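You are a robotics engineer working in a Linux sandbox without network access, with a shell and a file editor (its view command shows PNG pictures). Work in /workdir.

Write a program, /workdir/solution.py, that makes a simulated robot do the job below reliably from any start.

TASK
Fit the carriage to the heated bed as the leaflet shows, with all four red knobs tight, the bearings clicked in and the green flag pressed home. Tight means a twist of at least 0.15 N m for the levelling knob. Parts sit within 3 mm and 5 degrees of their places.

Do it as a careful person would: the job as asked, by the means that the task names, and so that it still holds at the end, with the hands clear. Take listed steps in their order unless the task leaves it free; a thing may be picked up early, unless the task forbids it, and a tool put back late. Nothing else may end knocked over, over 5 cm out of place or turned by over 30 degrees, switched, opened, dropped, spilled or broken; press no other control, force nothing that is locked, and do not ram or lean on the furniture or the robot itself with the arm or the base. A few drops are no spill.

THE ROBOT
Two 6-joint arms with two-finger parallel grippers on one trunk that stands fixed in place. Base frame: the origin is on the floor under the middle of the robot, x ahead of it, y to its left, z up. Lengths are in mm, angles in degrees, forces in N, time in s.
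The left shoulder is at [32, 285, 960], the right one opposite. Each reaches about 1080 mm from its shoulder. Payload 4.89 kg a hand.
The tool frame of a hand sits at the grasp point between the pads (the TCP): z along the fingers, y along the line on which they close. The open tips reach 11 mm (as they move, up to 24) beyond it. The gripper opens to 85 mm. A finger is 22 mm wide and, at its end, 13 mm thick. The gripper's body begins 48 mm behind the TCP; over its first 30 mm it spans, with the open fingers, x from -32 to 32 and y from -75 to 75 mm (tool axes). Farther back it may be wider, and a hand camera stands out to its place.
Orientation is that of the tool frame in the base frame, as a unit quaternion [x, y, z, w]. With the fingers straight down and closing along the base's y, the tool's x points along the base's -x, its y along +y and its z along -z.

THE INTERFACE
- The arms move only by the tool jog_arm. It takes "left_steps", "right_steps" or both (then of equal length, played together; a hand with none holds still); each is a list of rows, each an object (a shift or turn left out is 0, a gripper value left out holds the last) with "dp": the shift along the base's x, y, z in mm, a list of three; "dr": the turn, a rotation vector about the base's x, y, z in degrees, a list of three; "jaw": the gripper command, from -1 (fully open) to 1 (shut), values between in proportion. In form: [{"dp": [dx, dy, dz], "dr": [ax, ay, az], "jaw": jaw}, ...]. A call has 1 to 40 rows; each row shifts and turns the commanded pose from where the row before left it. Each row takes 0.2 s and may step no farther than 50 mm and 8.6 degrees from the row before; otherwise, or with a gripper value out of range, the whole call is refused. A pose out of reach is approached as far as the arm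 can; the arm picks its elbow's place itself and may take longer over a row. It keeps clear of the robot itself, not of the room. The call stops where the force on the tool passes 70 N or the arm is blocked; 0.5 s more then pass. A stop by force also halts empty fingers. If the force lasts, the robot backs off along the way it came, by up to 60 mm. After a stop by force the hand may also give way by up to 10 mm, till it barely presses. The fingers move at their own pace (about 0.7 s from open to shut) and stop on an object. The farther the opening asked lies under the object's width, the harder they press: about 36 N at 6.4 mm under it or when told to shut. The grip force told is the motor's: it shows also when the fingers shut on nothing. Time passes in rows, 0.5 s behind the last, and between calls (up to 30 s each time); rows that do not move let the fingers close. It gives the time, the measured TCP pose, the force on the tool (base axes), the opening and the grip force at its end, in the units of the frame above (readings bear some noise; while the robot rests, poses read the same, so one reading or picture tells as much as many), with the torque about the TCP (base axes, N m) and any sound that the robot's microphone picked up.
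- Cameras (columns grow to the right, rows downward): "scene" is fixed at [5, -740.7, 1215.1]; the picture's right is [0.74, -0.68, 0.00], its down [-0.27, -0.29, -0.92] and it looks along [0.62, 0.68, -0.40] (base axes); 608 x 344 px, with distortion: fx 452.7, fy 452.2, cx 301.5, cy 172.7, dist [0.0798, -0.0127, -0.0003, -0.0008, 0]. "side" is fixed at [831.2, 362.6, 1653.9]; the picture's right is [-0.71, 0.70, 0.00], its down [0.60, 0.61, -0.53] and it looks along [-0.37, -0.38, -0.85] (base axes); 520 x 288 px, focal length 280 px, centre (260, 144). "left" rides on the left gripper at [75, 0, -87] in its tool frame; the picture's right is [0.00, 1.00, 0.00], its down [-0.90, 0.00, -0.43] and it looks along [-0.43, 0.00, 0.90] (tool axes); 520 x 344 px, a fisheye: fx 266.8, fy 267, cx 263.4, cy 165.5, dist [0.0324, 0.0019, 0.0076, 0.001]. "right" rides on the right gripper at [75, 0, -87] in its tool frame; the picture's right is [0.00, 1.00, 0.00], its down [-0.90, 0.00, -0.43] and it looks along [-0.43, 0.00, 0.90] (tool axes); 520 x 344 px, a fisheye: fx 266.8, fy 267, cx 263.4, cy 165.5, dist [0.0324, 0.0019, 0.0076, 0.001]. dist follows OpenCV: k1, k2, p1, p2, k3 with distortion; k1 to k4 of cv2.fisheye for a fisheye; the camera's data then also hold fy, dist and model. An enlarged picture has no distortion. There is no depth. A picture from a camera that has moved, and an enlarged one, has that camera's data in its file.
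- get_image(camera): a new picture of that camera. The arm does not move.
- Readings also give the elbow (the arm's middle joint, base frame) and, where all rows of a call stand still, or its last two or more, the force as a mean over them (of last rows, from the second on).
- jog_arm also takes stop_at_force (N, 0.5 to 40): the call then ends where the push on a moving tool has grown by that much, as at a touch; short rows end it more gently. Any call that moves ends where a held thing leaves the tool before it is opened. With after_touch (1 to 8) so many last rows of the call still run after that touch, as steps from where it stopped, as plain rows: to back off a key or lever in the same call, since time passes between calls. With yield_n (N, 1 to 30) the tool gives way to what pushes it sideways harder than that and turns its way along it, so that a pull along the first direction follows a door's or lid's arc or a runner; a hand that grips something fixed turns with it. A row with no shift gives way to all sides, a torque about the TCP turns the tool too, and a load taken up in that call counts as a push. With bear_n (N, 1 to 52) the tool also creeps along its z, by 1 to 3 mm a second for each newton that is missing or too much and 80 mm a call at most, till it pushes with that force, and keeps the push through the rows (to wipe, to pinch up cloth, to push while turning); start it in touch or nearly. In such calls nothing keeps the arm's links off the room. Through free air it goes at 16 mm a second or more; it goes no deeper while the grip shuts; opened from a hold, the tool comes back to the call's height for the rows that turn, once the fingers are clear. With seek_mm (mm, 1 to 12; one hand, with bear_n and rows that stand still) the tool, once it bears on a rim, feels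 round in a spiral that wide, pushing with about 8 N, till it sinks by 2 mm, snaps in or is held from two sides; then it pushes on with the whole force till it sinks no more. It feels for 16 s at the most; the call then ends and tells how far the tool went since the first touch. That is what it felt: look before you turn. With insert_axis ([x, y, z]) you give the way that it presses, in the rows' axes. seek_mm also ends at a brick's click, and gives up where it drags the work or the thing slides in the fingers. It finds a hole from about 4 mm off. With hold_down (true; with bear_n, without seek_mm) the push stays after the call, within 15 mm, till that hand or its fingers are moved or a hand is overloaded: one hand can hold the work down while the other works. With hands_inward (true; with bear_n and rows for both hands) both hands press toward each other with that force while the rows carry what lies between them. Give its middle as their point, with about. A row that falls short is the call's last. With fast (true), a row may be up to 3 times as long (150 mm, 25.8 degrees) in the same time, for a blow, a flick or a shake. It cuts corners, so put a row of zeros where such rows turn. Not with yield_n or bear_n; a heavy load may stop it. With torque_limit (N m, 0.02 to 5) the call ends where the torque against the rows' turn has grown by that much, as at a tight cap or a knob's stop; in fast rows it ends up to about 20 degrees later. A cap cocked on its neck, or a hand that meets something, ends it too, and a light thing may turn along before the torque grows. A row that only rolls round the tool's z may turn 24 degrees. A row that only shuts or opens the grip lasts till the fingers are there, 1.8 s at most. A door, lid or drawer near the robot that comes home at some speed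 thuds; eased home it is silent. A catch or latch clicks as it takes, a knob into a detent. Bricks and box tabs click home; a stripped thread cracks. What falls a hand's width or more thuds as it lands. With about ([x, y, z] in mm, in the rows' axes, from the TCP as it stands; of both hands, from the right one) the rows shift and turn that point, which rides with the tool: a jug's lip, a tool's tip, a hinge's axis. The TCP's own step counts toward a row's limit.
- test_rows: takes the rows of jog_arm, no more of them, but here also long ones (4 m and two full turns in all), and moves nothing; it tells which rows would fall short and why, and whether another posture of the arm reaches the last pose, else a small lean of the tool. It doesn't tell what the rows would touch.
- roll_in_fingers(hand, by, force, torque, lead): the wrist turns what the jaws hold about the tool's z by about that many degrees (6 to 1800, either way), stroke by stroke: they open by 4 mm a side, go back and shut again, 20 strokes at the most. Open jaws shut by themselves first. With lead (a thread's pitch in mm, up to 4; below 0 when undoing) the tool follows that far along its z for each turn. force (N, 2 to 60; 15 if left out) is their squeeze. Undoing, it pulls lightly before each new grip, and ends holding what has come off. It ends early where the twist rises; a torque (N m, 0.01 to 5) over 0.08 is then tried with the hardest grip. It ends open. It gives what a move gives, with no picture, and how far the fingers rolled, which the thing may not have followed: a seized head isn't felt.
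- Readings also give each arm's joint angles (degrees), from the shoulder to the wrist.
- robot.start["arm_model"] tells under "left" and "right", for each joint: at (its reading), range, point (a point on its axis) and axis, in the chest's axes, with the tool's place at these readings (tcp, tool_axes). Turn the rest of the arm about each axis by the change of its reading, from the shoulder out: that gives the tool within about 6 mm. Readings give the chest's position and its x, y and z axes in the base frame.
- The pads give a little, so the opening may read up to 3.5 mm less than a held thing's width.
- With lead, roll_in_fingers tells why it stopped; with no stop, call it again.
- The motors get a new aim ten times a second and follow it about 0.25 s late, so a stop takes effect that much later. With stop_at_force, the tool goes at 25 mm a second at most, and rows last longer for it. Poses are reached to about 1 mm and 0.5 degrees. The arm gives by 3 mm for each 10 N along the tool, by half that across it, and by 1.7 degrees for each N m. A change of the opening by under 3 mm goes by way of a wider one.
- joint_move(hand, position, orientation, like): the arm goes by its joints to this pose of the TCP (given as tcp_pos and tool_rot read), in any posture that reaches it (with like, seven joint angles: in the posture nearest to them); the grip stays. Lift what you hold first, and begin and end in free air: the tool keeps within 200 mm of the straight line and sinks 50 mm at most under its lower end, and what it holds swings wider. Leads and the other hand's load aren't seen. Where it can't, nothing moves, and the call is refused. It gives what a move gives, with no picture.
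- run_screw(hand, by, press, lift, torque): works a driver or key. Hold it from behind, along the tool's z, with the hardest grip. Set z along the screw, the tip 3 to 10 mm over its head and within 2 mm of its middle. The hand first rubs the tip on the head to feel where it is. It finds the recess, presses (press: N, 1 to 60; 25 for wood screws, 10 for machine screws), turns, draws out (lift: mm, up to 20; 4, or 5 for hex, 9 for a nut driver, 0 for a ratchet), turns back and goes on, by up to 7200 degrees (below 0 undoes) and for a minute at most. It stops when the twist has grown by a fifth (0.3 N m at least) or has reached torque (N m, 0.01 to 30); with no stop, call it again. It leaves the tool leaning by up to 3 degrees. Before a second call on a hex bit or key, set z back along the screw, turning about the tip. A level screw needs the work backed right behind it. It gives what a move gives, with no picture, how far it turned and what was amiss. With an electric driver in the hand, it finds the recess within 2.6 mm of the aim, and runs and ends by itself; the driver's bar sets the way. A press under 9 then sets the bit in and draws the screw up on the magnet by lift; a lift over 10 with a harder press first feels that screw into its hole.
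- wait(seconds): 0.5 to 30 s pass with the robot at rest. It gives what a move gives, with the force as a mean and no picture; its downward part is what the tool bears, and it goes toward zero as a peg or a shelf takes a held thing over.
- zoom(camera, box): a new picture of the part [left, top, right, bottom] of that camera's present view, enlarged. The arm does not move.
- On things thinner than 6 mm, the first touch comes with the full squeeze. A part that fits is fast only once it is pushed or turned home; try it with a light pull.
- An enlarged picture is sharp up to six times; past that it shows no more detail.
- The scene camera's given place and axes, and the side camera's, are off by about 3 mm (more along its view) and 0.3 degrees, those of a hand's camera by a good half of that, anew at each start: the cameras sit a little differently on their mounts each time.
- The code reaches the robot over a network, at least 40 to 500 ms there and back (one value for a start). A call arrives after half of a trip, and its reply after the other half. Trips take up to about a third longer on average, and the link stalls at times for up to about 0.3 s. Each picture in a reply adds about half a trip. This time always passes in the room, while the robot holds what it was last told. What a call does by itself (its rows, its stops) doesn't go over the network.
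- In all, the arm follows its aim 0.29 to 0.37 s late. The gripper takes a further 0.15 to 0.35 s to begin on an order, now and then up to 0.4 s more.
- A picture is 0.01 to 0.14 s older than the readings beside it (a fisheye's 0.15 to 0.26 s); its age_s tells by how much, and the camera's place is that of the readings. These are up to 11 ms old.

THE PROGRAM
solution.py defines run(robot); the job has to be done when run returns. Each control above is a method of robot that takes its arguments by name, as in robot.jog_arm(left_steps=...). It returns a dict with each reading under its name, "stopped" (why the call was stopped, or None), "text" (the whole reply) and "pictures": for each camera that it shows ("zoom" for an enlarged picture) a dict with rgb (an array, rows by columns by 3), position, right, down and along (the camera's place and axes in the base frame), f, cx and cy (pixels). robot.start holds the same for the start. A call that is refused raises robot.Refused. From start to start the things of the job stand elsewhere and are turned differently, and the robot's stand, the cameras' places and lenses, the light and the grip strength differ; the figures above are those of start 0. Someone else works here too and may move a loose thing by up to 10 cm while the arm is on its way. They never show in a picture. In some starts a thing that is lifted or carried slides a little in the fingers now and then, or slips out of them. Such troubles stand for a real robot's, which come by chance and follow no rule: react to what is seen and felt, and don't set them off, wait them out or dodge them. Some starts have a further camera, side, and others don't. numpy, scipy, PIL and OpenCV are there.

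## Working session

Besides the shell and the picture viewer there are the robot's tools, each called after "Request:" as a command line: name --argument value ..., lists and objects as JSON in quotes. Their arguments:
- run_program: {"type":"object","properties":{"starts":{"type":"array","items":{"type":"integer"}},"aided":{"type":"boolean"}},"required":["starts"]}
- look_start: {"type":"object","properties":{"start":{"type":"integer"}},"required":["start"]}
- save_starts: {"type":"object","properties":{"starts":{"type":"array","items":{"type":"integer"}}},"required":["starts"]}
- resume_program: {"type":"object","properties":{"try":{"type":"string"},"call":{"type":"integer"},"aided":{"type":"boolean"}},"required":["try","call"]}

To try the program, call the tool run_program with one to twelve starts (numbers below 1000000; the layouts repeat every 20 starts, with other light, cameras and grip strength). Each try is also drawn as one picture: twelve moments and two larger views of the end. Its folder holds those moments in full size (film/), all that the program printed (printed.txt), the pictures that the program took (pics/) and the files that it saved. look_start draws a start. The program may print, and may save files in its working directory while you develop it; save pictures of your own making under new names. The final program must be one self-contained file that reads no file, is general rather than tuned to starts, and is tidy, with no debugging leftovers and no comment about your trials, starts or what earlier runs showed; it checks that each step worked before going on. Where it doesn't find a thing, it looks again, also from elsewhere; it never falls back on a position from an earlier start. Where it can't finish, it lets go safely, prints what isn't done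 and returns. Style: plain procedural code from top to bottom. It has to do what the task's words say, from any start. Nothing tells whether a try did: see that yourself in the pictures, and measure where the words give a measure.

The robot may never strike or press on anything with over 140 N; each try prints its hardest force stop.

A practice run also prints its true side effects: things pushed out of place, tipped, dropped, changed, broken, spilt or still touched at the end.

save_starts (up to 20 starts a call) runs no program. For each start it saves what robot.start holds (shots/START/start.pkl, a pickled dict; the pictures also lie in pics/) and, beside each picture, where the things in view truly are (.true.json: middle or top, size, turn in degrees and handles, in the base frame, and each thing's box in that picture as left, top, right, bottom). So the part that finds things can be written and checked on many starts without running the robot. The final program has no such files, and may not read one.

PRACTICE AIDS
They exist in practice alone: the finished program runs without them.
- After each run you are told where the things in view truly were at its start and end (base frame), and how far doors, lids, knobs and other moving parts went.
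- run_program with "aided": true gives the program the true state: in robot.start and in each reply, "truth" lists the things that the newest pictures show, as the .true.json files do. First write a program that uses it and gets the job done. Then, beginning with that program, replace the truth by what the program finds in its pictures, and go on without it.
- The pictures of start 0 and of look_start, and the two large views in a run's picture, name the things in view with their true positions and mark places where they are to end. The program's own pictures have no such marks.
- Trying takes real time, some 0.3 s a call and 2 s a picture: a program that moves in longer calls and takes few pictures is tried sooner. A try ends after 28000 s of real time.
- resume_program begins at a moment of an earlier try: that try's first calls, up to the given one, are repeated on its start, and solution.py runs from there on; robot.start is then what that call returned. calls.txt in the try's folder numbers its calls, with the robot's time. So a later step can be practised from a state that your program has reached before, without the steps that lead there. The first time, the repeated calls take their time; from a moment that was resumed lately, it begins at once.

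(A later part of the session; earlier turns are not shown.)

```bash
cd /workdir; cat dev/p7_fit.py
```

```text
# ---------------------------------------------------------------- fitting the parts

# the part, what it is fitted to, and its seat there
STEPS = [
    ("strain relief", "bed", upright(-69, 79, 6)),
    ("short spacer", "bed", upright(*STUDS[0], 17)),
    *[("long spacer", "bed", upright(*stud, 15)) for stud in STUDS[1:]],
    ("carriage", "bed", upright(0, 0, 24)),
    *[("knob", "bed", upright(*STUDS[k], 33.5)) for k in (0, 2, 1, 3)],
    *[("bearing", "carriage", upright(*at, 13.2) @ LYING) for at in CRADLES],
    ("flag", "carriage", upright(*SOCKET, 4.6)),
]

# how high over its seat a part first meets what it goes onto, how high it stays when it is pushed on,
# how much higher than that it may seem to stay, and the push
FITS = {
    "strain relief": (36, 0, 4, 8),
    "short spacer": (32, 0, 4, 8),
    "long spacer": (36, 0, 4, 8),
    "carriage": (18, 0, 4, 10),
    "knob": (14, 4.7, 6.3, 8),
    "bearing": (5.5, 0, 1.5, 5),
    "flag": (8.4, 0, 6.3, 17),
}

# the parts that hold fast to their seats, and up to what height over them: there they must never be pulled at
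CATCHES = {"knob": 8, "bearing": 1.5, "flag": 6}

# the twist (N m) that a knob has to take; well over the 0.15 asked, as the reading is noisy
TIGHT = 0.28


def fitted_shapes(but=None):
    return shapes_of((thing for thing in things if thing["kind"] in COUNTS), but)


def measure_base(robot, hand, base, point, carried):
    """The bed can shift a little in its blocks, and the carriage with it: measure it anew from where the hand is."""
    picture = take_picture(robot, hand, point, 115 if base["kind"] == "bed" else 50)
    shape, others = SHAPES[base["kind"]], [carried, *fitted_shapes(base)]
    pose = best_pose(shape, [base["pose"]], picture, (2, 2, 0), 0.5, others=others)
    pose, share = fit(shape, pose, [picture], (0.5, 0.5, 0.01, 0.005, 0.005, 0.1), others=others)
    if share > 0.5:
        base["pose"] = pose


def line_up(robot, load, base, seat, rise):
    """Bring the load over its seat and measure it there. Returns the tool's goal; None if the load is lost or awry."""
    kind, hand = load["kind"], load["hand"]
    for _ in range(4):
        seats = like_seats(kind, base["pose"] @ seat)
        chosen = plan_release(hand, kind, load["held"], load["width"], seats, obstacles())[1]
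        if chosen is None:
            return None
        over, chosen = shifted(chosen @ inv(unspun(kind, load["held"])), (0, 0, rise + 10)), inv(base["pose"]) @ chosen
        if travel(robot, hand, over, load):
            jog(robot, hand, [{}] * 4)
        held = between_fingers(picture_of(robot, hand, kind, tool(hand) @ load["held"]), load) if holds(load) else None
        if held is None:
            return None
        load["held"] = held
        if tuple(seat[:2, 3]) not in STUDS:
            measure_base(robot, hand, base, place(base["pose"], seat[:3, 3]), (SHAPES[kind], tool(hand) @ held))
        goal = base["pose"] @ chosen @ inv(unspun(kind, held))
        if norm(goal[:2, 3] - tool(hand)[:2, 3]) < 4.5 and norm(turn_between(goal, tool(hand))) < 5:
            return goal
    return None


def clicks():
    """How many parts are clicked in: each snaps as its catch takes it, and pops as it comes out of it."""
    return sum(sound.count("snap") - sound.count("pop") for sound in sounds)


def insert(robot, load, base, seat):
    """Push the load onto its seat, feeling round for the way in if it stays on top. False if it won't go on or is lost.

    A bearing that stays on an end wall of its cradle is tried a little farther along.
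    """
    kind, hand = load["kind"], load["hand"]
    meets, stays, slack, force = FITS[kind]
    for along in (0, 1.3, -1.3, 2.6, -2.6) if kind == "bearing" else (0, 0, 0):
        goal = line_up(robot, load, base, shifted(seat, (along, 0, stays)), meets - stays)
        if goal is None:
            return False
        over = shifted(goal, (0, 0, meets - stays + 2.5))
        settle(robot, hand, over, 0.25)
        before = clicks()
        gap = push_down(robot, hand, goal, force)
        if gap > slack and holds(load) and clicks() <= before:
            spiral = 3 if kind == "bearing" else 4
            jog(robot, hand, [{}] * 3, bear_n=min(10, force + 3), seek_mm=spiral, insert_axis=[0, 0, -1])
            aim[hand] = tool(hand)
            gap = push_down(robot, hand, goal, max(3, force - now[hand + "_contact_force"][2]))
        if gap < slack or clicks() > before or not holds(load):
            return holds(load)
        move(robot, hand, shifted(aim[hand], (0, 0, over[2, 3] + 4 - aim[hand][2, 3])), pace=3)
    return False


def roll(robot, hand, step, count, sink=0.0, **options):
    """Turn the hand about the vertical in count steps. Returns why it was stopped, if it was."""
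    aim[hand] = nudged(aim[hand], np.array([0, 0, -sink, 0, 0, step]) * count, np.eye(3))
    return jog(robot, hand, [{"dp": [0, 0, -sink], "dr": [0, 0, step]}] * count + [{}, {}], **options)


def handiest(robot, poses):
    """The hand that gets to one of the poses best, and that pose. The other hand makes way."""
    options = [(reach_cost(hand, pose) + norm(tool(hand)[:3, 3] - pose[:3, 3]) / 200, hand, pose)
               for hand in HANDS for pose in poses]
    _, hand, pose = min(options, key=first)
    use(robot, hand)
    return hand, pose


def tighten(robot, seat):
    """Screw down the knob that sits over this seat, stroke by stroke. True once it takes the twist."""
    middle = seat[:3, 3] + (0, 0, tip_length(40) - 2.5)
    hand = handiest(robot, [pointing(middle, yaw) for yaw in (0, 120, 240)])[0]
    start = pointing(middle, 150 - wrist_turn(hand, pointing(middle, 0)))
    set_opening(robot, hand, 49)
    travel(robot, hand, pointing(middle + (0, 0, 20), tool_yaw(aim[hand])))
    tight, gripped = False, True
    for _ in range(14):
        back = wrist_turn(hand, start) - wrist_turn(hand, aim[hand])
        count = math.ceil(abs(back) / 23.9 + 0.01)
        roll(robot, hand, back / count, count)
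        move(robot, hand, start, pace=5, stop_at_force=8)
        settle(robot, hand, start, 0.5)
        set_opening(robot, hand, 0)
        gripped = abs(opening(hand) - 39.3) < 2.6
        if gripped and roll(robot, hand, -16, 18, 0.06, torque_limit=0.15):
            for _ in range(8):
                tight = abs(now[hand + "_moment"][2]) >= TIGHT
                if tight or wrist_turn(hand, aim[hand]) < -160:
                    break
                roll(robot, hand, -3, 1)
        set_opening(robot, hand, 49)
        aim[hand] = tool(hand)
        move(robot, hand, pointing(middle + (0, 0, 20), tool_yaw(aim[hand])), pace=15)
        if tight or not gripped:
            break
    return tight


def press_home(robot, kind, seat):
    """Press on the part with the shut fingertips. True if they find its top as high as it is when it is home."""
    top = np.r_[seat[:2, 3], top_of(kind, seat) + tip_length(0)]
    lengthwise = heading(seat[:3, 2 if kind == "bearing" else 1])
    hand, goal = handiest(robot, [pointing(top, lengthwise + turn) for turn in (90, -90)])
    set_opening(robot, hand, 0)
    if travel(robot, hand, shifted(goal, (0, 0, 14))):
        return False
    gap = push_down(robot, hand, goal, max(12, FITS[kind][3] + 4))
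    move(robot, hand, shifted(aim[hand], (0, 0, 30)), pace=10)
    return -2.5 < gap < 1.5


def click_in(robot, kind, seat):
    """Press the part home. True if it and the bearings before it are then clicked in.

    A part that has come out of its catch still lies on its seat: only the sounds tell, and a new press mends it.
    """
    if not press_home(robot, kind, seat):
        return False
    fitted = [{"kind": kind, "pose": seat}] + known("bearing")
    for thing in 2 * fitted:
        if clicks() < len(fitted):
            press_home(robot, thing["kind"], thing["pose"])
    return clicks() >= len(fitted)


def seen_on_seat(robot, hand, kind, seat):
    """Where a picture shows the part on its seat; None if it isn't home."""
    shape, others, size = SHAPES[kind], [(SHAPES["bed"], known("bed")[0]["pose"]), *fitted_shapes()], radius_of(kind)
    for yaws in (None, bed_yaws(), bed_yaws()[1:]):
        pictures = (look_down(robot, [hand], middle_of(kind, seat), 160 + 1.2 * size, size + 10, yaws, [30]) if yaws
                    else [picture_of(robot, hand, kind, seat)])
        for picture in pictures:
            pose = best_pose(shape, [seat], picture, (2.5, 2.5, 0), 0.5, others=others)
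            pose, share = fit(shape, pose, [picture], (0.5, 0.5, 0.01, 0.005, 0.005, 1), others=others)
            if share * max(0.75, colour_share(picture, kind, pose)) > 0.48:
                return pose
    return None


def make_fast(robot, part, seat):
    """Tighten or press home a part that sits on its seat. Returns its pose if it then holds."""
    kind = part["kind"]
    seat = shifted(seat, (part["pose"][:3, 3] - seat[:3, 3]) * (1, 1, 0))
    return seat if (tighten(robot, seat) if kind == "knob" else click_in(robot, kind, seat)) else None


def look_closely(robot, part):
    """Measure the part from near by. A round part that lies is seen best along its axis."""
    point, size, yaws = middle_of(part["kind"], part["pose"]), radius_of(part["kind"]), bed_yaws()
    if part["kind"] in ROUND and abs(part["pose"][2, 2]) < 0.7:
        along = heading(part["pose"][:3, 2])
        yaws = sorted([along, along + 180], key=lambda yaw: abs(wrap(yaw - yaws[0]))) + [along + 90, along - 90]
    pictures = look_down(robot, hands_for(point), point, 160 + 1.2 * size, 1.1 * size + 28, yaws, (0, 30))
    if not pictures:
        return False
    measure_rest(pictures, point)
    return locate(part, pictures[::-1])


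def try_part(robot, part, base, seat):
    """Measure the part, take it and fit it. Returns its pose if that worked; if not, the part tells where it was left.

    A part that can't be taken in a way that suits its seat is moved to a free spot, and turned over if need be.
    """
    kind, load, direct = part["kind"], None, False
    if look_closely(robot, part):
        off = inv(base["pose"] @ seat) @ part["pose"]
        shift = (part["pose"] - base["pose"] @ seat)[:3, 3]
        aligned = (abs(off[2, 2]) if kind == "bearing" else off[2, 2]) > 0.97
        if aligned and norm(shift[:2]) < 4 and shift[2] < CATCHES.get(kind, -math.inf):
            return make_fast(robot, part, base["pose"] @ seat)
        load = plan_grasp(part, like_seats(kind, base["pose"] @ shifted(seat, (0, 0, FITS[kind][1]))))
        direct = load is not None
        for seats in [] if direct else bench_seats(part):
            load = load or plan_grasp(part, seats)
    if not load:
        misses.append((kind, middle_of(kind, part["pose"])[:2]))
        return None
    hand = load["hand"]
    if not pick_up(robot, part, load):
        fumbles.append(load["pose"])
        return None
    inserted = direct and insert(robot, load, base, seat)
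    part["pose"] = tool(hand) @ load["held"]
    if inserted:
        let_go(robot, load)
        if kind in CATCHES:
            return make_fast(robot, part, base["pose"] @ seat)
        return seen_on_seat(robot, hand, kind, base["pose"] @ seat)
    if opening(hand) > 3:
        set_down(robot, part, load)
    return None


def fit_part(robot, kind, base, seat):
    """Fetch a part of this kind and fit it; after a mishap, find it again and start over."""
    near = base["pose"][:3, 3]
    for _ in range(15):
        look_for(robot, kind, near)
        if not likely(kind):
            break
        part = max(likely(kind), key=lambda part: min(part["score"], 0.3) - norm(part["pose"][:3, 3] - near) / 5000)
        pose = try_part(robot, part, base, seat)
        forget(part)
        if pose is not None:
            things.append({"kind": kind, "pose": pose})
            return True
        near = np.r_[part["pose"][:2, 3], known("bench")[0]["pose"][2, 3]]
        look_at(robot, near)
    return False


def prepare(robot):
    """Find the bed and what stands round it, and tune both arms to it. Returns what is amiss, if anything."""
    if not find_bed(robot):
        return "the heated bed was not found"
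    find_fixtures(robot, ["leaflet"])
    for hand in HANDS[::-1]:
        bed = calibrate(robot, hand)
        bed = calibrate(robot, hand) if bed is None else bed
        if bed is None:
            return "the heated bed could not be measured"
        if hand == "right":
            for kind in ("bench", "bed"):
                known(kind)[0]["pose"] = bed
        offset[hand] = known("bed")[0]["pose"] @ inv(bed)
        aim[hand] = offset[hand] @ aim[hand]
    find_fixtures(robot, ["leaflet", "rest"])
    for point in bench_points():
        look_at(robot, point)
    return None


def let_go_safely(robot):
    """Lower what a hand still holds till it touches, open the fingers and lift the hands clear."""
    for hand in HANDS:
        aim[hand] = tool(hand)
        if now[hand + "_finger_force"] > 5 and opening(hand) > 3:
            move(robot, hand, shifted(aim[hand], (0, 0, BENCH_GUESS - aim[hand][2, 3])), pace=1.5, stop_at_force=4)
            set_opening(robot, hand, opening(hand) + 6)
        move(robot, hand, shifted(aim[hand], (0, 0, 50)), pace=10)


def run(robot):
    note(robot.start)
    for hand in HANDS:
        offset[hand], mount[hand], bias[hand] = np.eye(4), np.eye(4), np.zeros(6)
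        aim[hand], lens[hand], arm[hand] = tool(hand), robot.start["pictures"][hand], robot.start["arm_model"][hand]
    todo = list(STEPS)
    try:
        amiss = prepare(robot)
        while todo and not amiss:
            kind, base, seat = todo[0]
            if fit_part(robot, kind, known(base)[0], seat):
                todo.pop(0)
            else:
                amiss = f"the {kind} could not be fitted"
    except robot.Refused as refusal:
        amiss = f"the robot refused a call ({refusal})"
        let_go_safely(robot)
    for hand in HANDS:
        travel(robot, hand, rest_pose(hand))
    if amiss:
        print(f"Not done: {amiss}. Still to be fitted: {', '.join(step[0] for step in todo)}.")
    else:
        print("All parts are fitted.")
```

```bash
cd /workdir; cat dev/p2_fit.py; sed -n 1,229p dev/p3_robot.py
```

```text
# ---------------------------------------------------------------- fitting models to pictures

def project(picture, points):
    local = (points - picture["pose"][:3, 3]) @ picture["pose"][:3, :3]
    return picture["centre"] + picture["f"] * local[..., :2] / np.maximum(local[..., 2:], 1e-3)


def on_level(picture, pixels, z):
    """Where the rays of these pixels meet the level plane at height z."""
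    flat = (np.asarray(pixels, float) - picture["centre"]) / picture["f"]
    rays = np.concatenate([flat, np.ones_like(flat[..., :1])], -1) @ picture["pose"][:3, :3].T
    eye = picture["pose"][:3, 3]
    return eye + rays * (z - eye[2]) / rays[..., 2:]


def sample(image, pixels):
    pixels = pixels.astype(np.float32)
    return cv2.remap(image, pixels[..., 0], pixels[..., 1], cv2.INTER_LINEAR, borderMode=cv2.BORDER_REPLICATE)


def in_view(picture, pixels, border=4):
    return ((pixels > border) & (pixels < np.array(picture["rgb"].shape[1::-1]) - 1 - border)).all(-1)


def hidden(points, eye, shape, pose):
    """Which of the points the shape hides from the eye."""
    back, planes = inv(pose), shape["solids"].transpose(1, 0, 2).astype(np.float32)
    outside = planes[..., :3] @ place(back, points).T.astype(np.float32) - planes[..., 3:] + 0.08
    rate = planes[..., :3] @ place(back, eye)[:, None].astype(np.float32) - planes[..., 3:] + 0.08 - outside
    share = -outside / np.where(rate == 0, 1e-9, rate)
    return (np.where(rate < 0, share, 0).max(0, initial=0) < np.where(rate > 0, share, 1).min(0, initial=1)).any(0)


def seen_edges(shape, pose, picture, others=(), most=1000):
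    """The model's edge samples that the picture can show; others are (shape, pose) pairs that may hide them."""
    eye = picture["pose"][:3, 3]
    own_eye = place(inv(pose), eye)
    edges = [shape["edges"]]
    for x, y, zs, radius in shape["drums"]:
        towards = math.atan2(own_eye[1] - y, own_eye[0] - x)
        spread = math.acos(min(1, radius / max(1e-6, math.hypot(own_eye[0] - x, own_eye[1] - y))))
        for a in (towards - spread, towards + spread):
            foot = (x + radius * math.cos(a), y + radius * math.sin(a))
            edges.append(line((*foot, zs[0]), (*foot, zs[1]), 1.5))
    edges = np.vstack(edges)
    edges = edges[np.linspace(0, len(edges) - 1, min(most, len(edges))).astype(int)]
    points = place(pose, edges[:, :3])
    rays = edges[:, :3] - own_eye
    keep = in_view(picture, project(picture, points)) & (abs((rays * edges[:, 3:]).sum(1)) < 0.98 * norm(rays, axis=1))
    for other in [(shape, pose), picture["hand"], *others]:
        keep[keep] = ~hidden(points[keep], eye, *other)
    return edges[keep]


def edge_pixels(picture, pose, edges):
    """Pixel and unit normal of each edge sample."""
    pixels = project(picture, place(pose, edges[:, :3]))
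    along = project(picture, place(pose, edges[:, :3] + 0.2 * edges[:, 3:])) - pixels
    along /= norm(along, axis=1, keepdims=True) + 1e-9
    return pixels, along[:, ::-1] * (-1, 1)


def pixels_per_mm(picture, point):
    return picture["f"] / max(20.0, (point - picture["pose"][:3, 3]) @ picture["pose"][:3, 2])


def match_edges(picture, pose, edges, reach):
    """For each sample the picture's best edge within reach (pixels) along its normal, and whether there is one."""
    pixels, normals = edge_pixels(picture, pose, edges)
    steps = np.arange(-math.ceil(reach) - 1, math.ceil(reach) + 1.01, 0.5)
    across = pixels[:, None] + steps[:, None] * normals[:, None]
    profile = sum(sample(picture["tone"], across + k * normals[:, None, ::-1] * (1, -1)) for k in (-2, 0, 2)) / 3
    slope = norm(profile[:, 2:] - profile[:, :-2], axis=2)
    inner = slope[:, 1:-1]
    peaks = inner * (inner >= slope[:, 2:]) * (inner > slope[:, :-2])
    best = (np.sqrt(peaks) * np.exp(-0.5 * (steps[2:-2] / (0.8 * reach)) ** 2)).argmax(1)
    before, top, after = (slope[np.arange(len(edges)), best + k] for k in range(3))
    offset = steps[best + 2] + 0.25 * (before - after) / np.minimum(before - 2 * top + after, -1e-6)
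    return pixels + offset[:, None] * normals, normals, peaks[np.arange(len(edges)), best] > 0.03


def robust_step(errors, give, drawn, width):
    """Solve for the unknowns of errors(unknowns); each has a prior of spread give, already drawn by so much."""
    count = len(give)
    start = errors(np.zeros(count))
    slopes = np.stack([(errors(0.01 * unit) - start) / 0.01 for unit in np.eye(count)], 1)
    step = np.zeros(count)
    for _ in range(6):
        weights = 4 / (1 + ((start + slopes @ step) / width) ** 2) ** 2
        step = np.linalg.solve(slopes.T @ (weights[:, None] * slopes) + np.diag(1 / give ** 2),
                               -slopes.T @ (weights * start) - drawn / give ** 2)
    return step


def fit(shape, pose, pictures, give, axes=np.eye(3), others=(), reaches=(0.8, 0.5, 0.4)):
    """Refine a pose, and tell the share of edges found. give is how freely it may shift and turn along the axes."""
    give = np.array(give, float)
    drawn = np.zeros(6)
    for reach in reaches:
        found, total = [], 0
        for picture in pictures:
            edges = seen_edges(shape, pose, picture, others)
            total += len(edges)
            if len(edges):
                scale = pixels_per_mm(picture, place(pose, edges[:, :3].mean(0)))
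                unit = max(scale, 4.0)
                pixels, normals, good = match_edges(picture, pose, edges, reach * unit)
                found.append((picture, edges[good, :3], pixels[good], normals[good] / unit))
        if sum(len(item[1]) for item in found) < 12:
            return pose, 0.0

        def errors(step):
            moved = nudged(pose, step, axes)
            return np.concatenate([((project(p, place(moved, points)) - pixels) * normals).sum(1)
                                   for p, points, pixels, normals in found])

        step = robust_step(errors, give, drawn, reach / 2)
        share = (abs(errors(step)) < 0.3).sum() / total
        pose, drawn = nudged(pose, step, axes), drawn + step
    return pose, share


def edge_maps(picture, shrink, widen):
    """How clearly an edge with each of 12 normals passes near each pixel of the shrunken picture."""
    if (shrink, widen) not in picture["maps"]:
        tone = cv2.resize(picture["tone"], None, fx=1 / shrink, fy=1 / shrink, interpolation=cv2.INTER_AREA)
        gx, gy = (cv2.Sobel(tone, cv2.CV_32F, *order, scale=0.125) for order in ((1, 0), (0, 1)))
        slopes = [norm(gx * math.cos(a) + gy * math.sin(a), axis=2) for a in np.arange(12) * np.pi / 12]
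        clear = [cv2.dilate(np.maximum(slopes[k] - 1.5 * slopes[k - 6], 0), np.ones((widen, widen))) for k in range(12)]
        picture["maps"][shrink, widen] = np.pad(np.stack([c / (c + 0.05) for c in clear]), ((0, 0), (1, 1), (1, 1)))
    return picture["maps"][shrink, widen]


def edge_scores(shape, pose, picture, shifts, grain, others):
    """How clearly the picture shows the shape's edges at the pose, for each of the shifts."""
    edges = seen_edges(shape, pose, picture, others, 120)
    if len(edges) < 12:
        return np.zeros(len(shifts))
    scale = pixels_per_mm(picture, pose[:3, 3])
    shrink = max(1, round(0.6 * scale))
    maps = edge_maps(picture, shrink, 1 + 2 * int(grain * scale / shrink / 2))
    normals = edge_pixels(picture, pose, edges)[1]
    layer = np.rint(np.arctan2(normals[:, 1], normals[:, 0]) * 12 / np.pi).astype(np.int32) % 12
    local = place(inv(picture["pose"]) @ pose, edges[:, :3]).astype(np.float32)
    shifts = (shifts @ picture["pose"][:3, :3]).astype(np.float32)
    zoom = np.float32(picture["f"] / shrink) / np.maximum(local[:, 2] + shifts[:, 2:], 1)
    column, row = (((local[:, k] + shifts[:, k:k + 1]) * zoom + np.float32((picture["centre"][k] + 0.5) / shrink + 1))
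                   .clip(0, maps.shape[2 - k] - 1).astype(np.int32) for k in (0, 1))
    return maps.take((layer * maps.shape[1] + row) * maps.shape[2] + column).mean(1)


def search(shape, poses, pictures, radii, grain=0.7, axes=np.eye(3), others=()):
    """Try the poses, each shifted by up to radii along the axes. Returns (score, pose) pairs, the best first."""
    steps = [grain * np.arange(-int(radius / grain), int(radius / grain) + 1) for radius in radii]
    shifts = np.stack(np.meshgrid(*steps), -1).reshape(-1, 3) @ axes.T
    results = []
    for pose in poses:
        scores = np.mean([edge_scores(shape, pose, picture, shifts, grain, others) for picture in pictures], 0)
        results.append((float(scores.max()), shifted(pose, shifts[scores.argmax()]) if scores.any() else pose))
    return sorted(results, key=lambda result: -result[0])


def best_pose(shape, poses, picture, radii, grain, axes=np.eye(3), others=()):
    return search(shape, poses, [picture], radii, grain, axes, others)[0][1]


# ---------------------------------------------------------------- the robot

HANDS = ("left", "right")
FINGERS_DOWN = frame(turn=(0, 180, 0))
CAMERA_TILT = 25.5
CAMERA = frame((75, 0, -87), (0, -CAMERA_TILT, 0)) @ frame(turn=(0, 0, 90))

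now = {}      # the newest readings
aim = {}      # the commanded pose of each hand
bias = {}     # how far each hand camera's readings are shifted and turned in the base's axes
mount = {}    # the correction of each hand camera's place on its hand
lens = {}     # each hand camera's own data
arm = {}      # each arm's model
offset = {}   # the correction of each arm's readings, so that both see the bed at the same place
things = []   # what stands in its place or has been fitted: kind and pose
parts = []    # the loose parts that were seen: kind, pose and score
misses = []   # the kinds and places of parts that a closer look did not confirm
fumbles = []  # the tool poses of grasps that failed
sounds = []   # what was heard


def note(reply):
    now.update({key: value for key, value in reply.items() if key != "pictures"})
    sounds.extend(line for line in reply["text"].splitlines() if line.startswith("heard"))
    return reply


def tool(hand):
    turn = np.degrees(Rotation.from_quat(now[hand + "_tool_rot"]).as_rotvec())
    return offset[hand] @ frame(now[hand + "_tcp_pos"], turn)


def opening(hand):
    return now[hand + "_grip_width"]


def tip_length(width):
    """How far the fingertips reach beyond the TCP at this opening."""
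    return float(np.interp(width, (0, 21, 32, 42, 53, 64, 75, 85), (24.2, 24, 23.3, 22.2, 20.3, 17.7, 14.5, 11)))


def fingers(width):
    tip = tip_length(width)
    return joined(*[box((-11, 11), (a * width / 2, a * (width / 2 + 13)), (tip - 60, tip)) for a in SIGNS],
                  box((-32, 32), (-75, 75), (-78, -48)))


def shoulder(hand):
    return np.add(now["chest position"], arm[hand]["point"][0])


def azimuth(hand, point):
    """The heading of the arm's plane when its wrist stands over the point."""
    reach = (point - shoulder(hand))[:2]
    aside = math.degrees(math.asin(min(1, 134 / norm(reach))))
    return heading(reach) + (aside if hand == "left" else -aside)


def tool_yaw(pose):
    level = frame(turn=lean_of(pose))[:3, :3].T @ pose[:3, :3]
    return heading(-level[:, 0])


def lean_of(pose):
    """The turn that tips a tool pointing straight down to the direction of this one."""
    x, y, z = pose[:3, 2]
    return np.array([y, -x, 0]) * math.degrees(math.atan2(math.hypot(x, y), -z)) / max(math.hypot(x, y), 1e-9)


def pointing(at, yaw, lean=(0, 0, 0)):
    return frame(at, lean) @ upright(0, 0, 0, yaw) @ FINGERS_DOWN


def wrist_turn(hand, pose):
    return wrap(tool_yaw(pose) - azimuth(hand, place(pose, (0, 0, -242))))


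def wrist_joints(hand, pose):
    """The level direction in which the arm points, and the middles of its first two wrist joints."""
    wrist = place(pose, (0, 0, -242))
    outward, across = upright(0, 0, 0, azimuth(hand, wrist))[:3, :2].T
    link = np.cross(across, pose[:3, 2])
    joint = wrist + 100 * link / norm(link)
    return outward, np.array([joint + (127 if hand == "left" else -127) * across, joint])


def stretch(hand, pose):
    """How far the elbow has to span, from the shoulder to the wrist, for this tool pose."""
    outward, joints = wrist_joints(hand, pose)
    span = joints[0] - shoulder(hand)
    return math.copysign(math.hypot(span @ outward, span[2]), span @ outward)


def body_gap(hand, pose):
    """How near the hand and its wrist come to the robot's platform, to their own shoulder and to the parked arm."""
    joints, own, side = wrist_joints(hand, pose)[1], shoulder(hand), 1 if hand == "left" else -1
    on_hand = [(0, 0, -242), (0, 0, -170), (0, 45, -70), (0, -45, -70), (75, 0, -100), (0, 0, -10)]
    points = np.vstack([joints, place(pose, on_hand)])
    other = own * (1, -1, 1)
    parked = other + (120, 69 * side, 0)
    gaps = [np.maximum(points[:, 0] - 154, points[:, 2] - 796)]
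    for start, link, radius in ((own, np.array([0, 0, -200]), 80), (own, 1.09 * (joints[1] - joints[0]), 78),
                                (other, parked - other, 87), (parked, np.array([-94, 161 * side, 384]), 78)):
        along = np.clip((points - start) @ link / (link @ link), 0, 1)
        gaps.append(norm(points - start - np.outer(along, link), axis=1) - radius)
    return (np.min(gaps, 0) - (82, 54, 49, 45, 42, 42, 26, 41)).min()


def reach_left(hand, pose):
    """How far the pose is from the limits of the arm; below 0 beyond them."""
    span = stretch(hand, pose)
    return min(810 - span, span - 120, 164 - abs(wrist_turn(hand, pose)), body_gap(hand, pose) - 8)


def poses_between(hand, start, end, pace):
    """The poses of a straight move, pace mm apart at most, that turns the wrist the way that its range allows."""
    yaw, lean = tool_yaw(start), lean_of(start)
    shift, tip, turn = end[:3, 3] - start[:3, 3], lean_of(end) - lean, wrap(tool_yaw(end) - yaw)
    turn += 360 * round((wrist_turn(hand, end) - wrist_turn(hand, start) - turn) / 360)
    count = max(1, math.ceil(norm(shift) / pace), math.ceil(math.hypot(turn, norm(tip)) / 7.5))
    return [pointing(start[:3, 3] + s * shift, yaw + s * turn, lean + s * tip) for s in np.linspace(0, 1, count + 1)]


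def jog(robot, hand, rows, **options):
    """Play the rows. Returns why they were stopped, if they were."""
    for done in range(0, len(rows), 40):
        reply = note(robot.jog_arm(**{hand + "_steps": rows[done:done + 40]}, **options))
        if reply["stopped"]:
            aim[hand] = tool(hand)
            return reply["stopped"]
    return None


def move(robot, hand, *poses, pace=45.0, **options):
    """Go straight from pose to pose and come to rest. Returns why the move was stopped, if it was."""
    rows = []
    for pose in poses:
        path = poses_between(hand, aim[hand], pose, pace)
        for a, b in zip(path, path[1:]):
            rows.append({"dp": (b[:3, 3] - a[:3, 3]).tolist(), "dr": turn_between(a, b).tolist()})
        rows.append({})
        aim[hand] = pose
    return jog(robot, hand, rows + [{}], **options)


def set_opening(robot, hand, width):
    jog(robot, hand, [{"jaw": float(np.clip(1 - width / 42.5, -1, 1))}, {}, {}])


def settle(robot, hand, goal, within=0.35):
    """The arm lands a little off each time: correct it till it stands at the goal."""
    for _ in range(7):
        off, turned = goal[:3, 3] - tool(hand)[:3, 3], turn_between(tool(hand), goal)
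        if norm(off[:2]) < within and abs(off[2]) < 3 * within and norm(turned) < 0.7 * within:
            break
        move(robot, hand, nudged(aim[hand], 0.7 * np.r_[off, turned], np.eye(3)))


def take_picture(robot, hand, point, half):
    """An enlarged picture that shows at least half mm on each side of the point."""
    x, y, z = place(inv(tool(hand) @ CAMERA), point)
    own = lens[hand]
    off_axis = math.atan2(math.hypot(x, y), z)
    size = max(30.0, own["f"] * math.atan2(half, norm((x, y, z))))
    middle = np.array([own["cx"], own["cy"]]) + own["f"] * off_axis * np.array([x, y]) / max(1e-6, math.hypot(x, y))
    limit = np.array(own["rgb"].shape[1::-1])
    middle = middle.clip(20, limit - 20)
    corners = np.r_[(middle - size).clip(0), np.minimum(middle + size, limit)]
    zoom = note(robot.zoom(camera=hand, box=[int(c) for c in corners]))["pictures"]["zoom"]
    pose = frame(zoom["position"])
    pose[:3, :3] = Rotation.from_matrix(np.c_[zoom["right"], zoom["down"], zoom["along"]]).as_matrix()
    rgb = np.asarray(zoom["rgb"], np.float32)
    return {"rgb": rgb, "tone": np.log(cv2.GaussianBlur(rgb, (0, 0), 1.0) + 25), "maps": {},
            "pose": offset[hand] @ nudged(pose, -bias[hand], np.eye(3)) @ mount[hand],
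            "f": zoom["f"], "centre": np.array([zoom["cx"], zoom["cy"]]), "hand": (fingers(opening(hand)), tool(hand))}


def viewing(point, distance, yaw, lean=(0, 0, 0), above_axis=10.0):
    """A tool pose from which the hand camera sees the point, so many degrees above its axis."""
    pose = pointing((0, 0, 0), yaw, lean)
    a = math.radians(CAMERA_TILT - above_axis)
    return shifted(pose, point - place(pose, CAMERA[:3, 3] + distance * np.array([-math.sin(a), 0, math.cos(a)])))


def remove_bias(hand, pictures):
    """The camera rides rigidly on the hand: what doesn't turn with the hand is an error of its readings."""
    slopes, gaps = [0.2 * np.eye(6)[3:]], [np.zeros((3, 2))]
    for picture in pictures:
        at, camera = picture["hand"][1], picture["pose"]
        slopes.append(np.c_[at[:3, :3], np.eye(3)])
        gaps.append(np.c_[(camera - at @ CAMERA)[:3, 3], turn_between(at @ CAMERA, camera)])
    error = np.linalg.lstsq(np.vstack(slopes), np.vstack(gaps), rcond=None)[0][3:].T.ravel()
    bias[hand] = bias[hand] + error
    for picture in pictures:
        picture["pose"] = nudged(picture["pose"], -error, np.eye(3))


def fit_camera(hand, bed, pictures):
    """Fit the bed and the hand camera's place on its mount together. Returns the bed and the share of edges found."""
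    give = np.array([5, 5, 10, 0.15, 0.15, 3, 1.5, 1.5, 3, 0.13, 0.13, 0.13])
    drawn = np.zeros(12)
    seen_at = [best_pose(SHAPES["bed"], [bed], p, (10, 10, 0), 1.0, p["pose"][:3, :3]) for p in pictures]
    seen_at = [fit(SHAPES["bed"], pose, [picture], (5, 5, 10, 0.01, 0.01, 2), reaches=(0.8, 0.6, 0.4))[0]
               for pose, picture in zip(seen_at, pictures)]
    for reach, width in ((0.5, 10), (0.8, 0.4), (0.5, 0.25), (0.4, 0.2)):
        found, total = [], 0
        for pose, picture in zip(seen_at, pictures):
            edges = seen_edges(SHAPES["bed"], pose, picture)
            if len(edges):
                unit = max(4.0, pixels_per_mm(picture, place(pose, edges[:, :3].mean(0))))
                pixels, normals, good = match_edges(picture, pose, edges, reach * unit)
                found.append((picture, edges[good, :3], pixels[good], normals[good] / unit))
                total += len(edges)

        def errors(step):
            moved, tweak = nudged(bed, step[:6], np.eye(3)), frame(step[6:9], step[9:])
            return np.concatenate([
                ((project({**p, "pose": p["pose"] @ tweak}, place(moved, points)) - pixels) * normals).sum(1)
                for p, points, pixels, normals in found])

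        step = robust_step(errors, give, drawn, width)
        share = (abs(errors(step)) < 0.3).sum() / total
        bed, drawn, tweak = nudged(bed, step[:6], np.eye(3)), drawn + step, frame(step[6:9], step[9:])
        mount[hand], seen_at = mount[hand] @ tweak, [bed] * len(pictures)
        for picture in pictures:
            picture["pose"] = picture["pose"] @ tweak
    return bed, share
```

```bash
cd /workdir; sed -n 1,199p dev/p1_geom.py; cat dev/p6_grasp.py
```

```text
"""Fit the carriage to the heated bed, in the order of the leaflet.

Every part has a small edge model. The models are fitted to enlarged pictures of the hand cameras:
on the bench before a grasp, in the fingers before a fit, and on the bed after it.
Lengths are in mm, angles in degrees, forces in N. Poses are 4 x 4 matrices.
"""
import functools
import itertools
import math

import cv2
import numpy as np
from numpy.linalg import inv, norm
from scipy.spatial.transform import Rotation


# ---------------------------------------------------------------- poses

def frame(at=(0, 0, 0), turn=(0, 0, 0)):
    pose = np.eye(4)
    pose[:3, :3] = cv2.Rodrigues(np.radians(np.array(turn, float)))[0]
    pose[:3, 3] = at
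    return pose


def upright(x, y, z, yaw=0.0):
    return frame((x, y, z), (0, 0, yaw))


def place(pose, points):
    return np.asarray(points, float) @ pose[:3, :3].T + pose[:3, 3]


def shifted(pose, by):
    return frame(by) @ pose


def nudged(pose, step, axes):
    """The pose shifted by step[:3] and turned by step[3:] about its own origin, both along the given axes."""
    out = frame(turn=axes @ step[3:]) @ pose
    out[:3, 3] = pose[:3, 3] + axes @ step[:3]
    return out


def turn_between(a, b):
    return np.degrees(Rotation.from_matrix(b[:3, :3] @ a[:3, :3].T).as_rotvec())


def first(pair):
    return pair[0]


def second(pair):
    return pair[1]


def wrap(angle):
    return (angle + 180) % 360 - 180


def heading(vector):
    return math.degrees(math.atan2(vector[1], vector[0]))


# ---------------------------------------------------------------- models of the things
# An edge sample is a point and a direction. A solid is a list of planes that bound it.

def line(a, b, gap):
    a, b = np.array(a, float), np.array(b, float)
    count = max(2, round(norm(b - a) / gap))
    points = a + np.outer((np.arange(count) + 0.5) / count, b - a)
    return np.c_[points, np.tile((b - a) / norm(b - a), (count, 1))]


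def outline(xs, ys, z, gap):
    corners = [(xs[0], ys[0], z), (xs[1], ys[0], z), (xs[1], ys[1], z), (xs[0], ys[1], z)]
    return np.vstack([line(corners[i - 1], corners[i], gap) for i in range(4)])


def ring(x, y, z, radius, count=16):
    a = np.linspace(0, 2 * np.pi, count, endpoint=False)
    return np.c_[x + radius * np.cos(a), y + radius * np.sin(a), z + 0 * a, -np.sin(a), np.cos(a), 0 * a]


def model(edges=(), planes=(), bounds=(), drums=()):
    """Edge samples, at most one solid (filled up to 14 planes), two points that bound it, and its cylinders."""
    return {"edges": np.vstack([np.zeros((0, 6)), *edges]),
            "solids": np.resize(np.array(planes, float), (min(1, len(planes)), 14, 4)),
            "bounds": np.array(bounds, float).reshape(-1, 3), "drums": list(drums)}


def marks(*edges):
    return model(edges)


def box(xs, ys, zs, gap=None):
    """A box; without a gap between edge samples it only hides and obstructs."""
    xs, ys = sorted(xs), sorted(ys)
    edges = []
    if gap:
        edges += [outline(xs, ys, z, gap) for z in zs]
        edges += [line((x, y, zs[0]), (x, y, zs[1]), gap) for x in xs for y in ys if zs[1] - zs[0] > gap]
    planes = np.c_[np.vstack([np.eye(3), -np.eye(3)]), [xs[1], ys[1], zs[1], -xs[0], -ys[0], -zs[0]]]
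    return model(edges, planes, list(zip(xs, ys, zs)))


def drum(x, y, zs, radius, count=0):
    """A cylinder along z, with so many edge samples on each rim."""
    a = np.arange(12) * np.pi / 6
    sides = np.c_[np.cos(a), np.sin(a), 0 * a, 0.965 * radius + x * np.cos(a) + y * np.sin(a)]
    planes = np.vstack([sides, (0, 0, 1, zs[1]), (0, 0, -1, -zs[0])])
    bounds = [(x - radius, y - radius, zs[0]), (x + radius, y + radius, zs[1])]
    return model([ring(x, y, z, radius, count) for z in zs], planes, bounds, [(x, y, zs, radius)] if count else [])


def joined(*shapes):
    whole = {key: np.vstack([shape[key] for shape in shapes]) for key in ("edges", "solids", "bounds")}
    return {**whole, "drums": [d for shape in shapes for d in shape["drums"]],
            "bounds": np.array([whole["bounds"].min(0), whole["bounds"].max(0)])}


def cradle(x, y, z, gap):
    """The four claws and two end walls that hold a bearing."""
    claws = [box((x + 14 * a, x + 26 * a), (y + 7.85 * b, y + 10.9 * b), (z, z + 11.6), gap)
             for a in SIGNS for b in SIGNS]
    walls = [box((x + 23 * a, x + 26 * a), (y - 8, y + 8), (z, z + 6)) for a in SIGNS]
    return joined(*claws, *walls)


def spacer(height):
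    ends = [ring(0, 0, z, 2.7, 12) for z in (0, height)]
    return joined(drum(0, 0, (-height / 2, height / 2), 8, 32), marks(*[e - (0, 0, height / 2, 0, 0, 0) for e in ends]))


def knob_rim(z, radius):
    """The rim of a knob has 14 lobes."""
    corners = [(r * math.cos(a), r * math.sin(a), z) for k in range(14)
               for r, share in ((radius - 1.8, 0), (radius, 0.33), (radius, 0.67))
               for a in [2 * math.pi * (k + share) / 14]]
    return np.vstack([line(corners[i - 1], corners[i], 9) for i in range(len(corners))])


def leaflet():
    """An A3 sheet with printed frames that leans back on a prop. Its origin is the middle of its foot."""
    sheet = frame(turn=(63.5, 0, 0))
    edges = np.vstack([outline((-210, 210), (3, 297), 0, 6), outline((-199, 199), (11, 102), 0, 6),
                       line((0, 11, 0), (0, 190, 0), 4)])
    edges = edges[edges[:, 1] < 190]
    edges = np.c_[place(sheet, edges[:, :3]), place(sheet, edges[:, 3:])]
    planes = [(*sheet[:3, 2], 0), (0, 0.975, 0.222, 190), (1, 0, 0, 210), (-1, 0, 0, 210),
              (0, 0, 1, 266), (0, 0, -1, 0)]
    return model([edges], planes, [(-210, 0, 0), (210, 195, 266)])


SIGNS = (-1, 1)
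STUDS = [(-78, 78), (78, 78), (78, -78), (-78, -78)]
CRADLES = [(32, 34), (-32, 34), (0, -34)]
SOCKET = (-50, -22)
STUD_TOP = 42

SHAPES = {
    "bed": joined(
        box((-100, 100), (-100, 100), (0, 6)),
        marks(*[line((-70, 99.8 * a, 6), (70, 99.8 * a, 6), 6) for a in SIGNS],
              *[line((99.8 * a, -70, 6), (99.8 * a, 70, 6), 6) for a in SIGNS],
              outline((-93, -44.8), (62.85, 98.5), 6, 2), outline((-90.57, -47.23), (65.28, 96.07), 6, 2)),
        *[drum(x, y, (6, STUD_TOP), 2) for x, y in STUDS], drum(-57, 73, (6, 13.5), 2),
        *[box((72.1 * a, 112.4 * a), (100.8 * b, 112.4 * b), (0, 6)) for a in SIGNS for b in SIGNS],
        *[box((100.8 * a, 112.4 * a), (72.1 * b, 100.8 * b), (0, 6)) for a in SIGNS for b in SIGNS]),
    "strain relief": joined(
        box((-21, 21), (-13, 13), (0, 4), 2), box((3, 6), (-1, 13), (4, 16), 2), box((18, 21), (-1, 13), (4, 16), 2),
        marks(ring(-9, -1, 4, 2.45), ring(12, -6, 4, 2.45))),
    "short spacer": spacer(14),
    "long spacer": spacer(18),
    "carriage": joined(
        box((-65.8, 65.8), (-49.8, 49.8), (0, 4), 8),
        *[box((65.8 * a, 89.7 * a), (-88.6, 88.6), (0, 4), 8) for a in SIGNS],
        box((-17.9, 17.9), (-6.9, 6.9), (4, 21.8), 4), box((-55.2, -44.8), (-31.2, -12.8), (4, 13), 3),
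        *[cradle(x, y, 4, 6) for x, y in CRADLES],
        *[box((x - 26, x + 26), (y - 10.9, y + 10.9), (4, 4.6)) for x, y in CRADLES],
        *[drum(24 * a, 0, (4, 7), 3.5) for a in SIGNS],
        marks(*[ring(x, y, 4, 2.6, 12) for x, y in STUDS],
              *[line((x - 14, y + 10.9 * b, 4.6), (x + 14, y + 10.9 * b, 4.6), 4) for x, y in CRADLES for b in SIGNS])),
    "knob": joined(
        drum(0, 0, (-5, 5.5), 19.8),
        marks(knob_rim(5.5, 19.55), knob_rim(-5, 20), *[ring(0, 0, 5.5 * a, 2.25, 12) for a in SIGNS])),
    "bearing": joined(
        drum(0, 0, (-22, 22), 7.5, 28),
        marks(*[ring(0, 0, z * a, radius, 28) for a in SIGNS for z, radius in ((17.5, 7.5), (22.5, 6.3))])),
    "flag": joined(
        box((-2, 2), (-6, 6), (0, 9), 1.5), box((-5, 5), (-9, 9), (9, 22.5), 1.5),
        box((-1, 1), (-9, 9), (22.5, 36), 1.5)),
    "rest": joined(
        box((-145, 145), (-22, 22), (0, 6), 6), *[cradle(x, 0, 6, 6) for x in (-104, -28, 48)],
        box((114.5, 125.5), (-9.5, 9.5), (6, 15), 4)),
    "leaflet": leaflet(),
    "next workplace": box((-1200, -450), (200, 500), (0, 266)),
    "bench": box((-2000, 2000), (-2000, 2000), (-100, 0)),
}


# ---------------------------------------------------------------- grasping

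# the point between the pads, how far below it the fingertips reach (most and least), and the width by closing axis
GRIPS = {
    "strain relief": ((12, 6, 12), (3.2, 1), {1: 14}),
    "short spacer": ((0, 0, 0), (4.5, -1), {1: 16}),
    "long spacer": ((0, 0, 0), (6, -1), {1: 16}),
    "carriage": ((0, 0, 15), (6, 2), {0: 36}),
    "knob": ((0, 0, 0), (3.2, 0), {1: 40}),
    "bearing": ((0, 0, 0), (4.8, 2.5), {1: 15}),
    "flag": ((0, 0, 16), (5, 1), {0: 10, 1: 18}),
}


def unspun(kind, held):
    """How a round part is turned about its own axis doesn't matter: turn it square to the fingers."""
    if kind not in ROUND:
        return held
    return held @ upright(0, 0, 0, heading(held[1 if abs(held[1, 2]) < 0.7 else 0, :2]) - 90)


def like_seats(kind, seat):
    """The seat in all the turns that the part's symmetry allows."""
    spins = range(0, 360, 15) if kind in ROUND else (0, 180) if kind == "flag" else (0,)
    flips = (0, 180) if kind in ROUND and kind != "knob" else (0,)
    return np.array([seat @ upright(0, 0, 0, spin) @ frame(turn=(flip, 0, 0)) for spin in spins for flip in flips])


def grasp_poses(part):
    """The ways to take hold of the part, as (cost, tool pose, width) triples."""
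    kind, pose = part["kind"], part["pose"]
    point, depths, widths = GRIPS[kind]
    closings = [(sign * pose[:3, axis], width) for axis, width in widths.items() for sign in SIGNS]
    asides = (0, 4, -4)
    if kind in ROUND:
        level, spins = pose @ upright(0, 0, 0, heading(pose[2, :2])), range(0, 360, 15)
        if abs(pose[2, 2]) < 0.85:
            spins, depths, asides = (0, 180, 8, -8, 172, 188), (max(4.8, depths[0] - 0.5), 2.5), (0, 4, -4, 11, -11)
            closings = [(sign * pose[:3, 2], np.ptp(SHAPES[kind]["edges"][:, 2])) for sign in SIGNS]
        else:
            closings = []
        closings += [((level @ upright(0, 0, 0, spin))[:3, 1], widths[1]) for spin in spins]
    for closing, width in (item for item in closings if abs(item[0][2]) < 0.55):
        across = np.cross(closing, (0, 0, -1)) / math.hypot(*closing[:2])
        square = frame(place(pose, point))
        square[:3, :3] = np.c_[across, closing, np.cross(across, closing)]
        for pitch, rank, aside in itertools.product((0, 10, -10, 20, -20, 32, -32, 45, -45), range(3), asides):
            a = math.radians(pitch)
            bite = (np.interp(rank, (0, 2), depths) - 11 * abs(math.sin(a)) + aside * math.sin(a)) / math.cos(a)
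            if bite > -4:
                grasp = square @ frame(turn=(0, pitch, 0)) @ frame((aside, 0, bite - tip_length(width)))
                yield 1.5 * rank + 0.6 * abs(aside) + 0.05 * abs(pitch) + 0.1 * norm(lean_of(grasp)), grasp, width


def reach_cost(hand, pose):
    left = min(reach_left(hand, shifted(pose, (0, 0, rise))) for rise in (0, 50))
    return abs(wrist_turn(hand, pose)) / 150 + max(0, 40 - left) / 25 if left > 0 else math.inf


def crowding(hand, pose, width, others):
    gap = clearance(hand, pose, width, others)
    return math.inf if gap < 0.8 else 0.7 * max(0, 6 - gap) + 0.05 * (25 - gap)


def fumble_cost(pose):
    """A grasp that has failed gives way to others."""
    offs = [inv(fumble) @ pose for fumble in fumbles]
    return 2 * sum(norm(off[:3, 3]) < 3.5 and abs(off.diagonal()).min() > 0.994 for off in offs)


def plan_release(hand, kind, held, width, seats, others):
    """The best of the seats for a part held this way, as a (cost, seat) pair."""
    goals, best = seats @ inv(unspun(kind, held)), (math.inf, None)
    costs = 0.1 * np.degrees(np.arccos(np.clip(-goals[:, 2, 2], -1, 1)))
    for k in costs.argsort():
        if costs[k] > min(6.2, best[0]):
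            break
        cost = costs[k] + reach_cost(hand, goals[k])
        if cost < best[0]:
            best = min(best, (cost + crowding(hand, goals[k], width + 6, others), seats[k]), key=first)
    return best


def plan_grasp(part, seats):
    """The best grasp that also lets the part be set on one of the seats; None if there is none."""
    kind, others, own = part["kind"], obstacles(part), [(SHAPES[part["kind"]], part["pose"])]
    best, releases = {"cost": 24.0}, {}
    for (cost, pose, width), hand in itertools.product(sorted(grasp_poses(part), key=first), HANDS):
        if cost + 3 > best["cost"]:
            break
        cost += reach_cost(hand, pose) + fumble_cost(pose) + norm(aim[hand][:3, 3] - pose[:3, 3]) / 400
        held = inv(pose) @ part["pose"]
        key = (hand, (unspun(kind, held).round(1) + 0.0).tobytes())
        if cost + releases.get(key, 0) >= best["cost"]:
            continue
        cost, spare = min((cost + 0.3 * (11 - spare) + crowding(hand, pose, width + spare, others), spare)
                          for spare in (11, 6))
        if cost >= best["cost"] or clearance(hand, pose, width + spare, own) < 0.8:
            continue
        if clearance(hand, pose, width, others) > 0.8:
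            if key not in releases:
                releases[key] = plan_release(hand, kind, held, width, seats, others)[0]
            cost += releases[key]
            if cost < best["cost"]:
                best = {"cost": cost, "kind": kind, "hand": hand, "pose": pose, "width": width, "open": width + spare}
    return best if "hand" in best else None


def holds(load):
    return abs(opening(load["hand"]) - load["width"] + 0.7) < 2.6


def picture_of(robot, hand, kind, pose):
    return take_picture(robot, hand, middle_of(kind, pose), radius_of(kind) + 10)


def between_fingers(picture, load):
    """Where the picture shows the part in the tool's frame; None if it can't be made out.

    One picture hardly tells a shift along the fingers from one across them: a part tends to slide downward.
    """
    shape, at = SHAPES[load["kind"]], picture["hand"][1]
    axes, pose, reaches = at[:3, :3], at @ load["held"], (1.0, 0.6, 0.4, 0.4)
    poses = [pose @ upright(0, 0, 0, spin) for spin in ((0, 4, -4, 8, -8, 12) if load["kind"] == "knob" else (0,))]
    starts = [best_pose(shape, poses, picture, (radius, 2, 0), 0.5, axes) for radius in (1.5, 7)]
    fits = [fit(shape, start, [picture], (2, 2, 0.15, 0.5, 1, 1.5), axes, reaches=reaches) for start in starts]
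    steady, share = max(fits, key=second)
    across = abs((steady - pose)[:3, 3] @ axes[:, 0])
    if share > 0.6 and across < 1.8:
        return inv(at) @ steady
    pivot, slant = at @ frame((0, 0, tip_length(load["width"]) - 6)), min(4.0, 120 / radius_of(load["kind"]))
    poses = [shifted(pivot @ frame(turn=(0, slant * k, 0)) @ inv(pivot) @ pose, (0, 0, -slide))
             for k in range(-5, 6) for slide in range(-5, 13)]
    fits = [fit(shape, start, [picture], (0.7, 1, 2, 0.5, 4, 1.5), axes, reaches=reaches)
            for _, start in search(shape, poses, [picture], (1.5, 2, 0), 0.7, axes)[:10]]
    slid, slid_share = max(fits, key=second)
    risen = (slid - pose)[2, 3] > 0.5
    if slid_share > max(0.62, share + (0.05 if risen else -0.08)):
        return inv(at) @ slid
    return inv(at) @ steady if share > 0.6 and across < 4 else None


def pick_up(robot, part, load):
    """Go down round the part, looking at it on the way, and lift it. False if it isn't in the hand then."""
    kind, hand, pose = part["kind"], load["hand"], part["pose"]
    use(robot, hand)
    set_opening(robot, hand, load["open"])
    if travel(robot, hand, shifted(load["pose"], (0, 0, 48))):
        return False
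    forget(part)
    for height, pace in ((8, 5), (0, 2.5)):
        picture = picture_of(robot, hand, kind, pose)
        pose = best_pose(SHAPES[kind], [pose], picture, (4, 4, 0), 0.6)
        pose, share = fit(SHAPES[kind], pose, [picture], ON_BENCH)
        if share < 0.4:
            break
        moved = middle_of(kind, pose) - middle_of(kind, part["pose"])
        goal = shifted(load["pose"], moved + (0, 0, height))
        off = goal[:3, 3] - tool(hand)[:3, 3]
        way = [shifted(aim[hand], off * (1, 1, 0)), shifted(aim[hand], off)]
        if move(robot, hand, *way, pace=pace, stop_at_force=5) and tool(hand)[2, 3] - goal[2, 3] > 2.2:
            break
    else:
        load.update(held=inv(tool(hand)) @ shifted(part["pose"], moved), home=tool(hand))
        load["held"][1, 3] -= place(load["held"], GRIPS[kind][0])[1]
        set_opening(robot, hand, 0)
        if holds(load):
            if not move(robot, hand, shifted(aim[hand], (0, 0, 12)), pace=3):
                move(robot, hand, shifted(aim[hand], (0, 0, 30)), pace=10)
            if holds(load):
                return True
            jog(robot, hand, [{}] * 4)
            if opening(hand) > 3:
                push_down(robot, hand, load["home"], 4)
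        set_opening(robot, hand, load["open"])
    move(robot, hand, shifted(aim[hand], (0, 0, 48)), pace=10)
    return False


def push_down(robot, hand, goal, force):
    """Go down till the hand presses with this force. Returns how far above the goal it stands."""
    depth = tool(hand)[2, 3] - goal[2, 3] + 10 + 0.35 * force
    move(robot, hand, shifted(aim[hand], (0, 0, -depth)), pace=np.clip(force / 6, 0.8, 1.5), stop_at_force=force)
    return tool(hand)[2, 3] - goal[2, 3]


def let_go(robot, load):
    """Ease the push off first, so that the arm doesn't spring back while the fingers open."""
    hand = load["hand"]
    jog(robot, hand, [{}, {}])
    for _ in range(5):
        push = now[hand + "_mean force"][2]
        if push < 2:
            break
        move(robot, hand, shifted(aim[hand], (0, 0, 0.25 * (push - 1))), pace=1.5)
    set_opening(robot, hand, load["width"] + 6)
    move(robot, hand, shifted(aim[hand], (0, 0, 20)), pace=5)
    move(robot, hand, shifted(aim[hand], (0, 0, 30)), pace=15)


def bench_seats(part):
    """For each way that the part may rest, beginning with the one in which it is fitted, its seats on a free spot."""
    kind, spot = part["kind"], free_spot(part)
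    return [np.vstack([like_seats(kind, at_rest(kind, way, spot, yaw)) for yaw in range(0, int(max(30, period)), 30)])
            for way, period in LOOKS[kind][3]]


def set_down(robot, part, load):
    """Set the load down on a free spot near by, or else where it was taken."""
    kind, hand, goal = load["kind"], load["hand"], load["home"]
    part["pose"] = tool(hand) @ load["held"]
    for lift, seats in itertools.product((0, 7), bench_seats(part)):
        seat = plan_release(hand, kind, load["held"], load["width"], shifted(seats, (0, 0, lift)), obstacles())[1]
        if seat is not None:
            goal = shifted(seat, (0, 0, -lift)) @ inv(unspun(kind, load["held"]))
            break
    if not travel(robot, hand, shifted(goal, (0, 0, 20)), load):
        push_down(robot, hand, goal, 4)
    part["pose"] = tool(hand) @ load["held"]
    let_go(robot, load)
```

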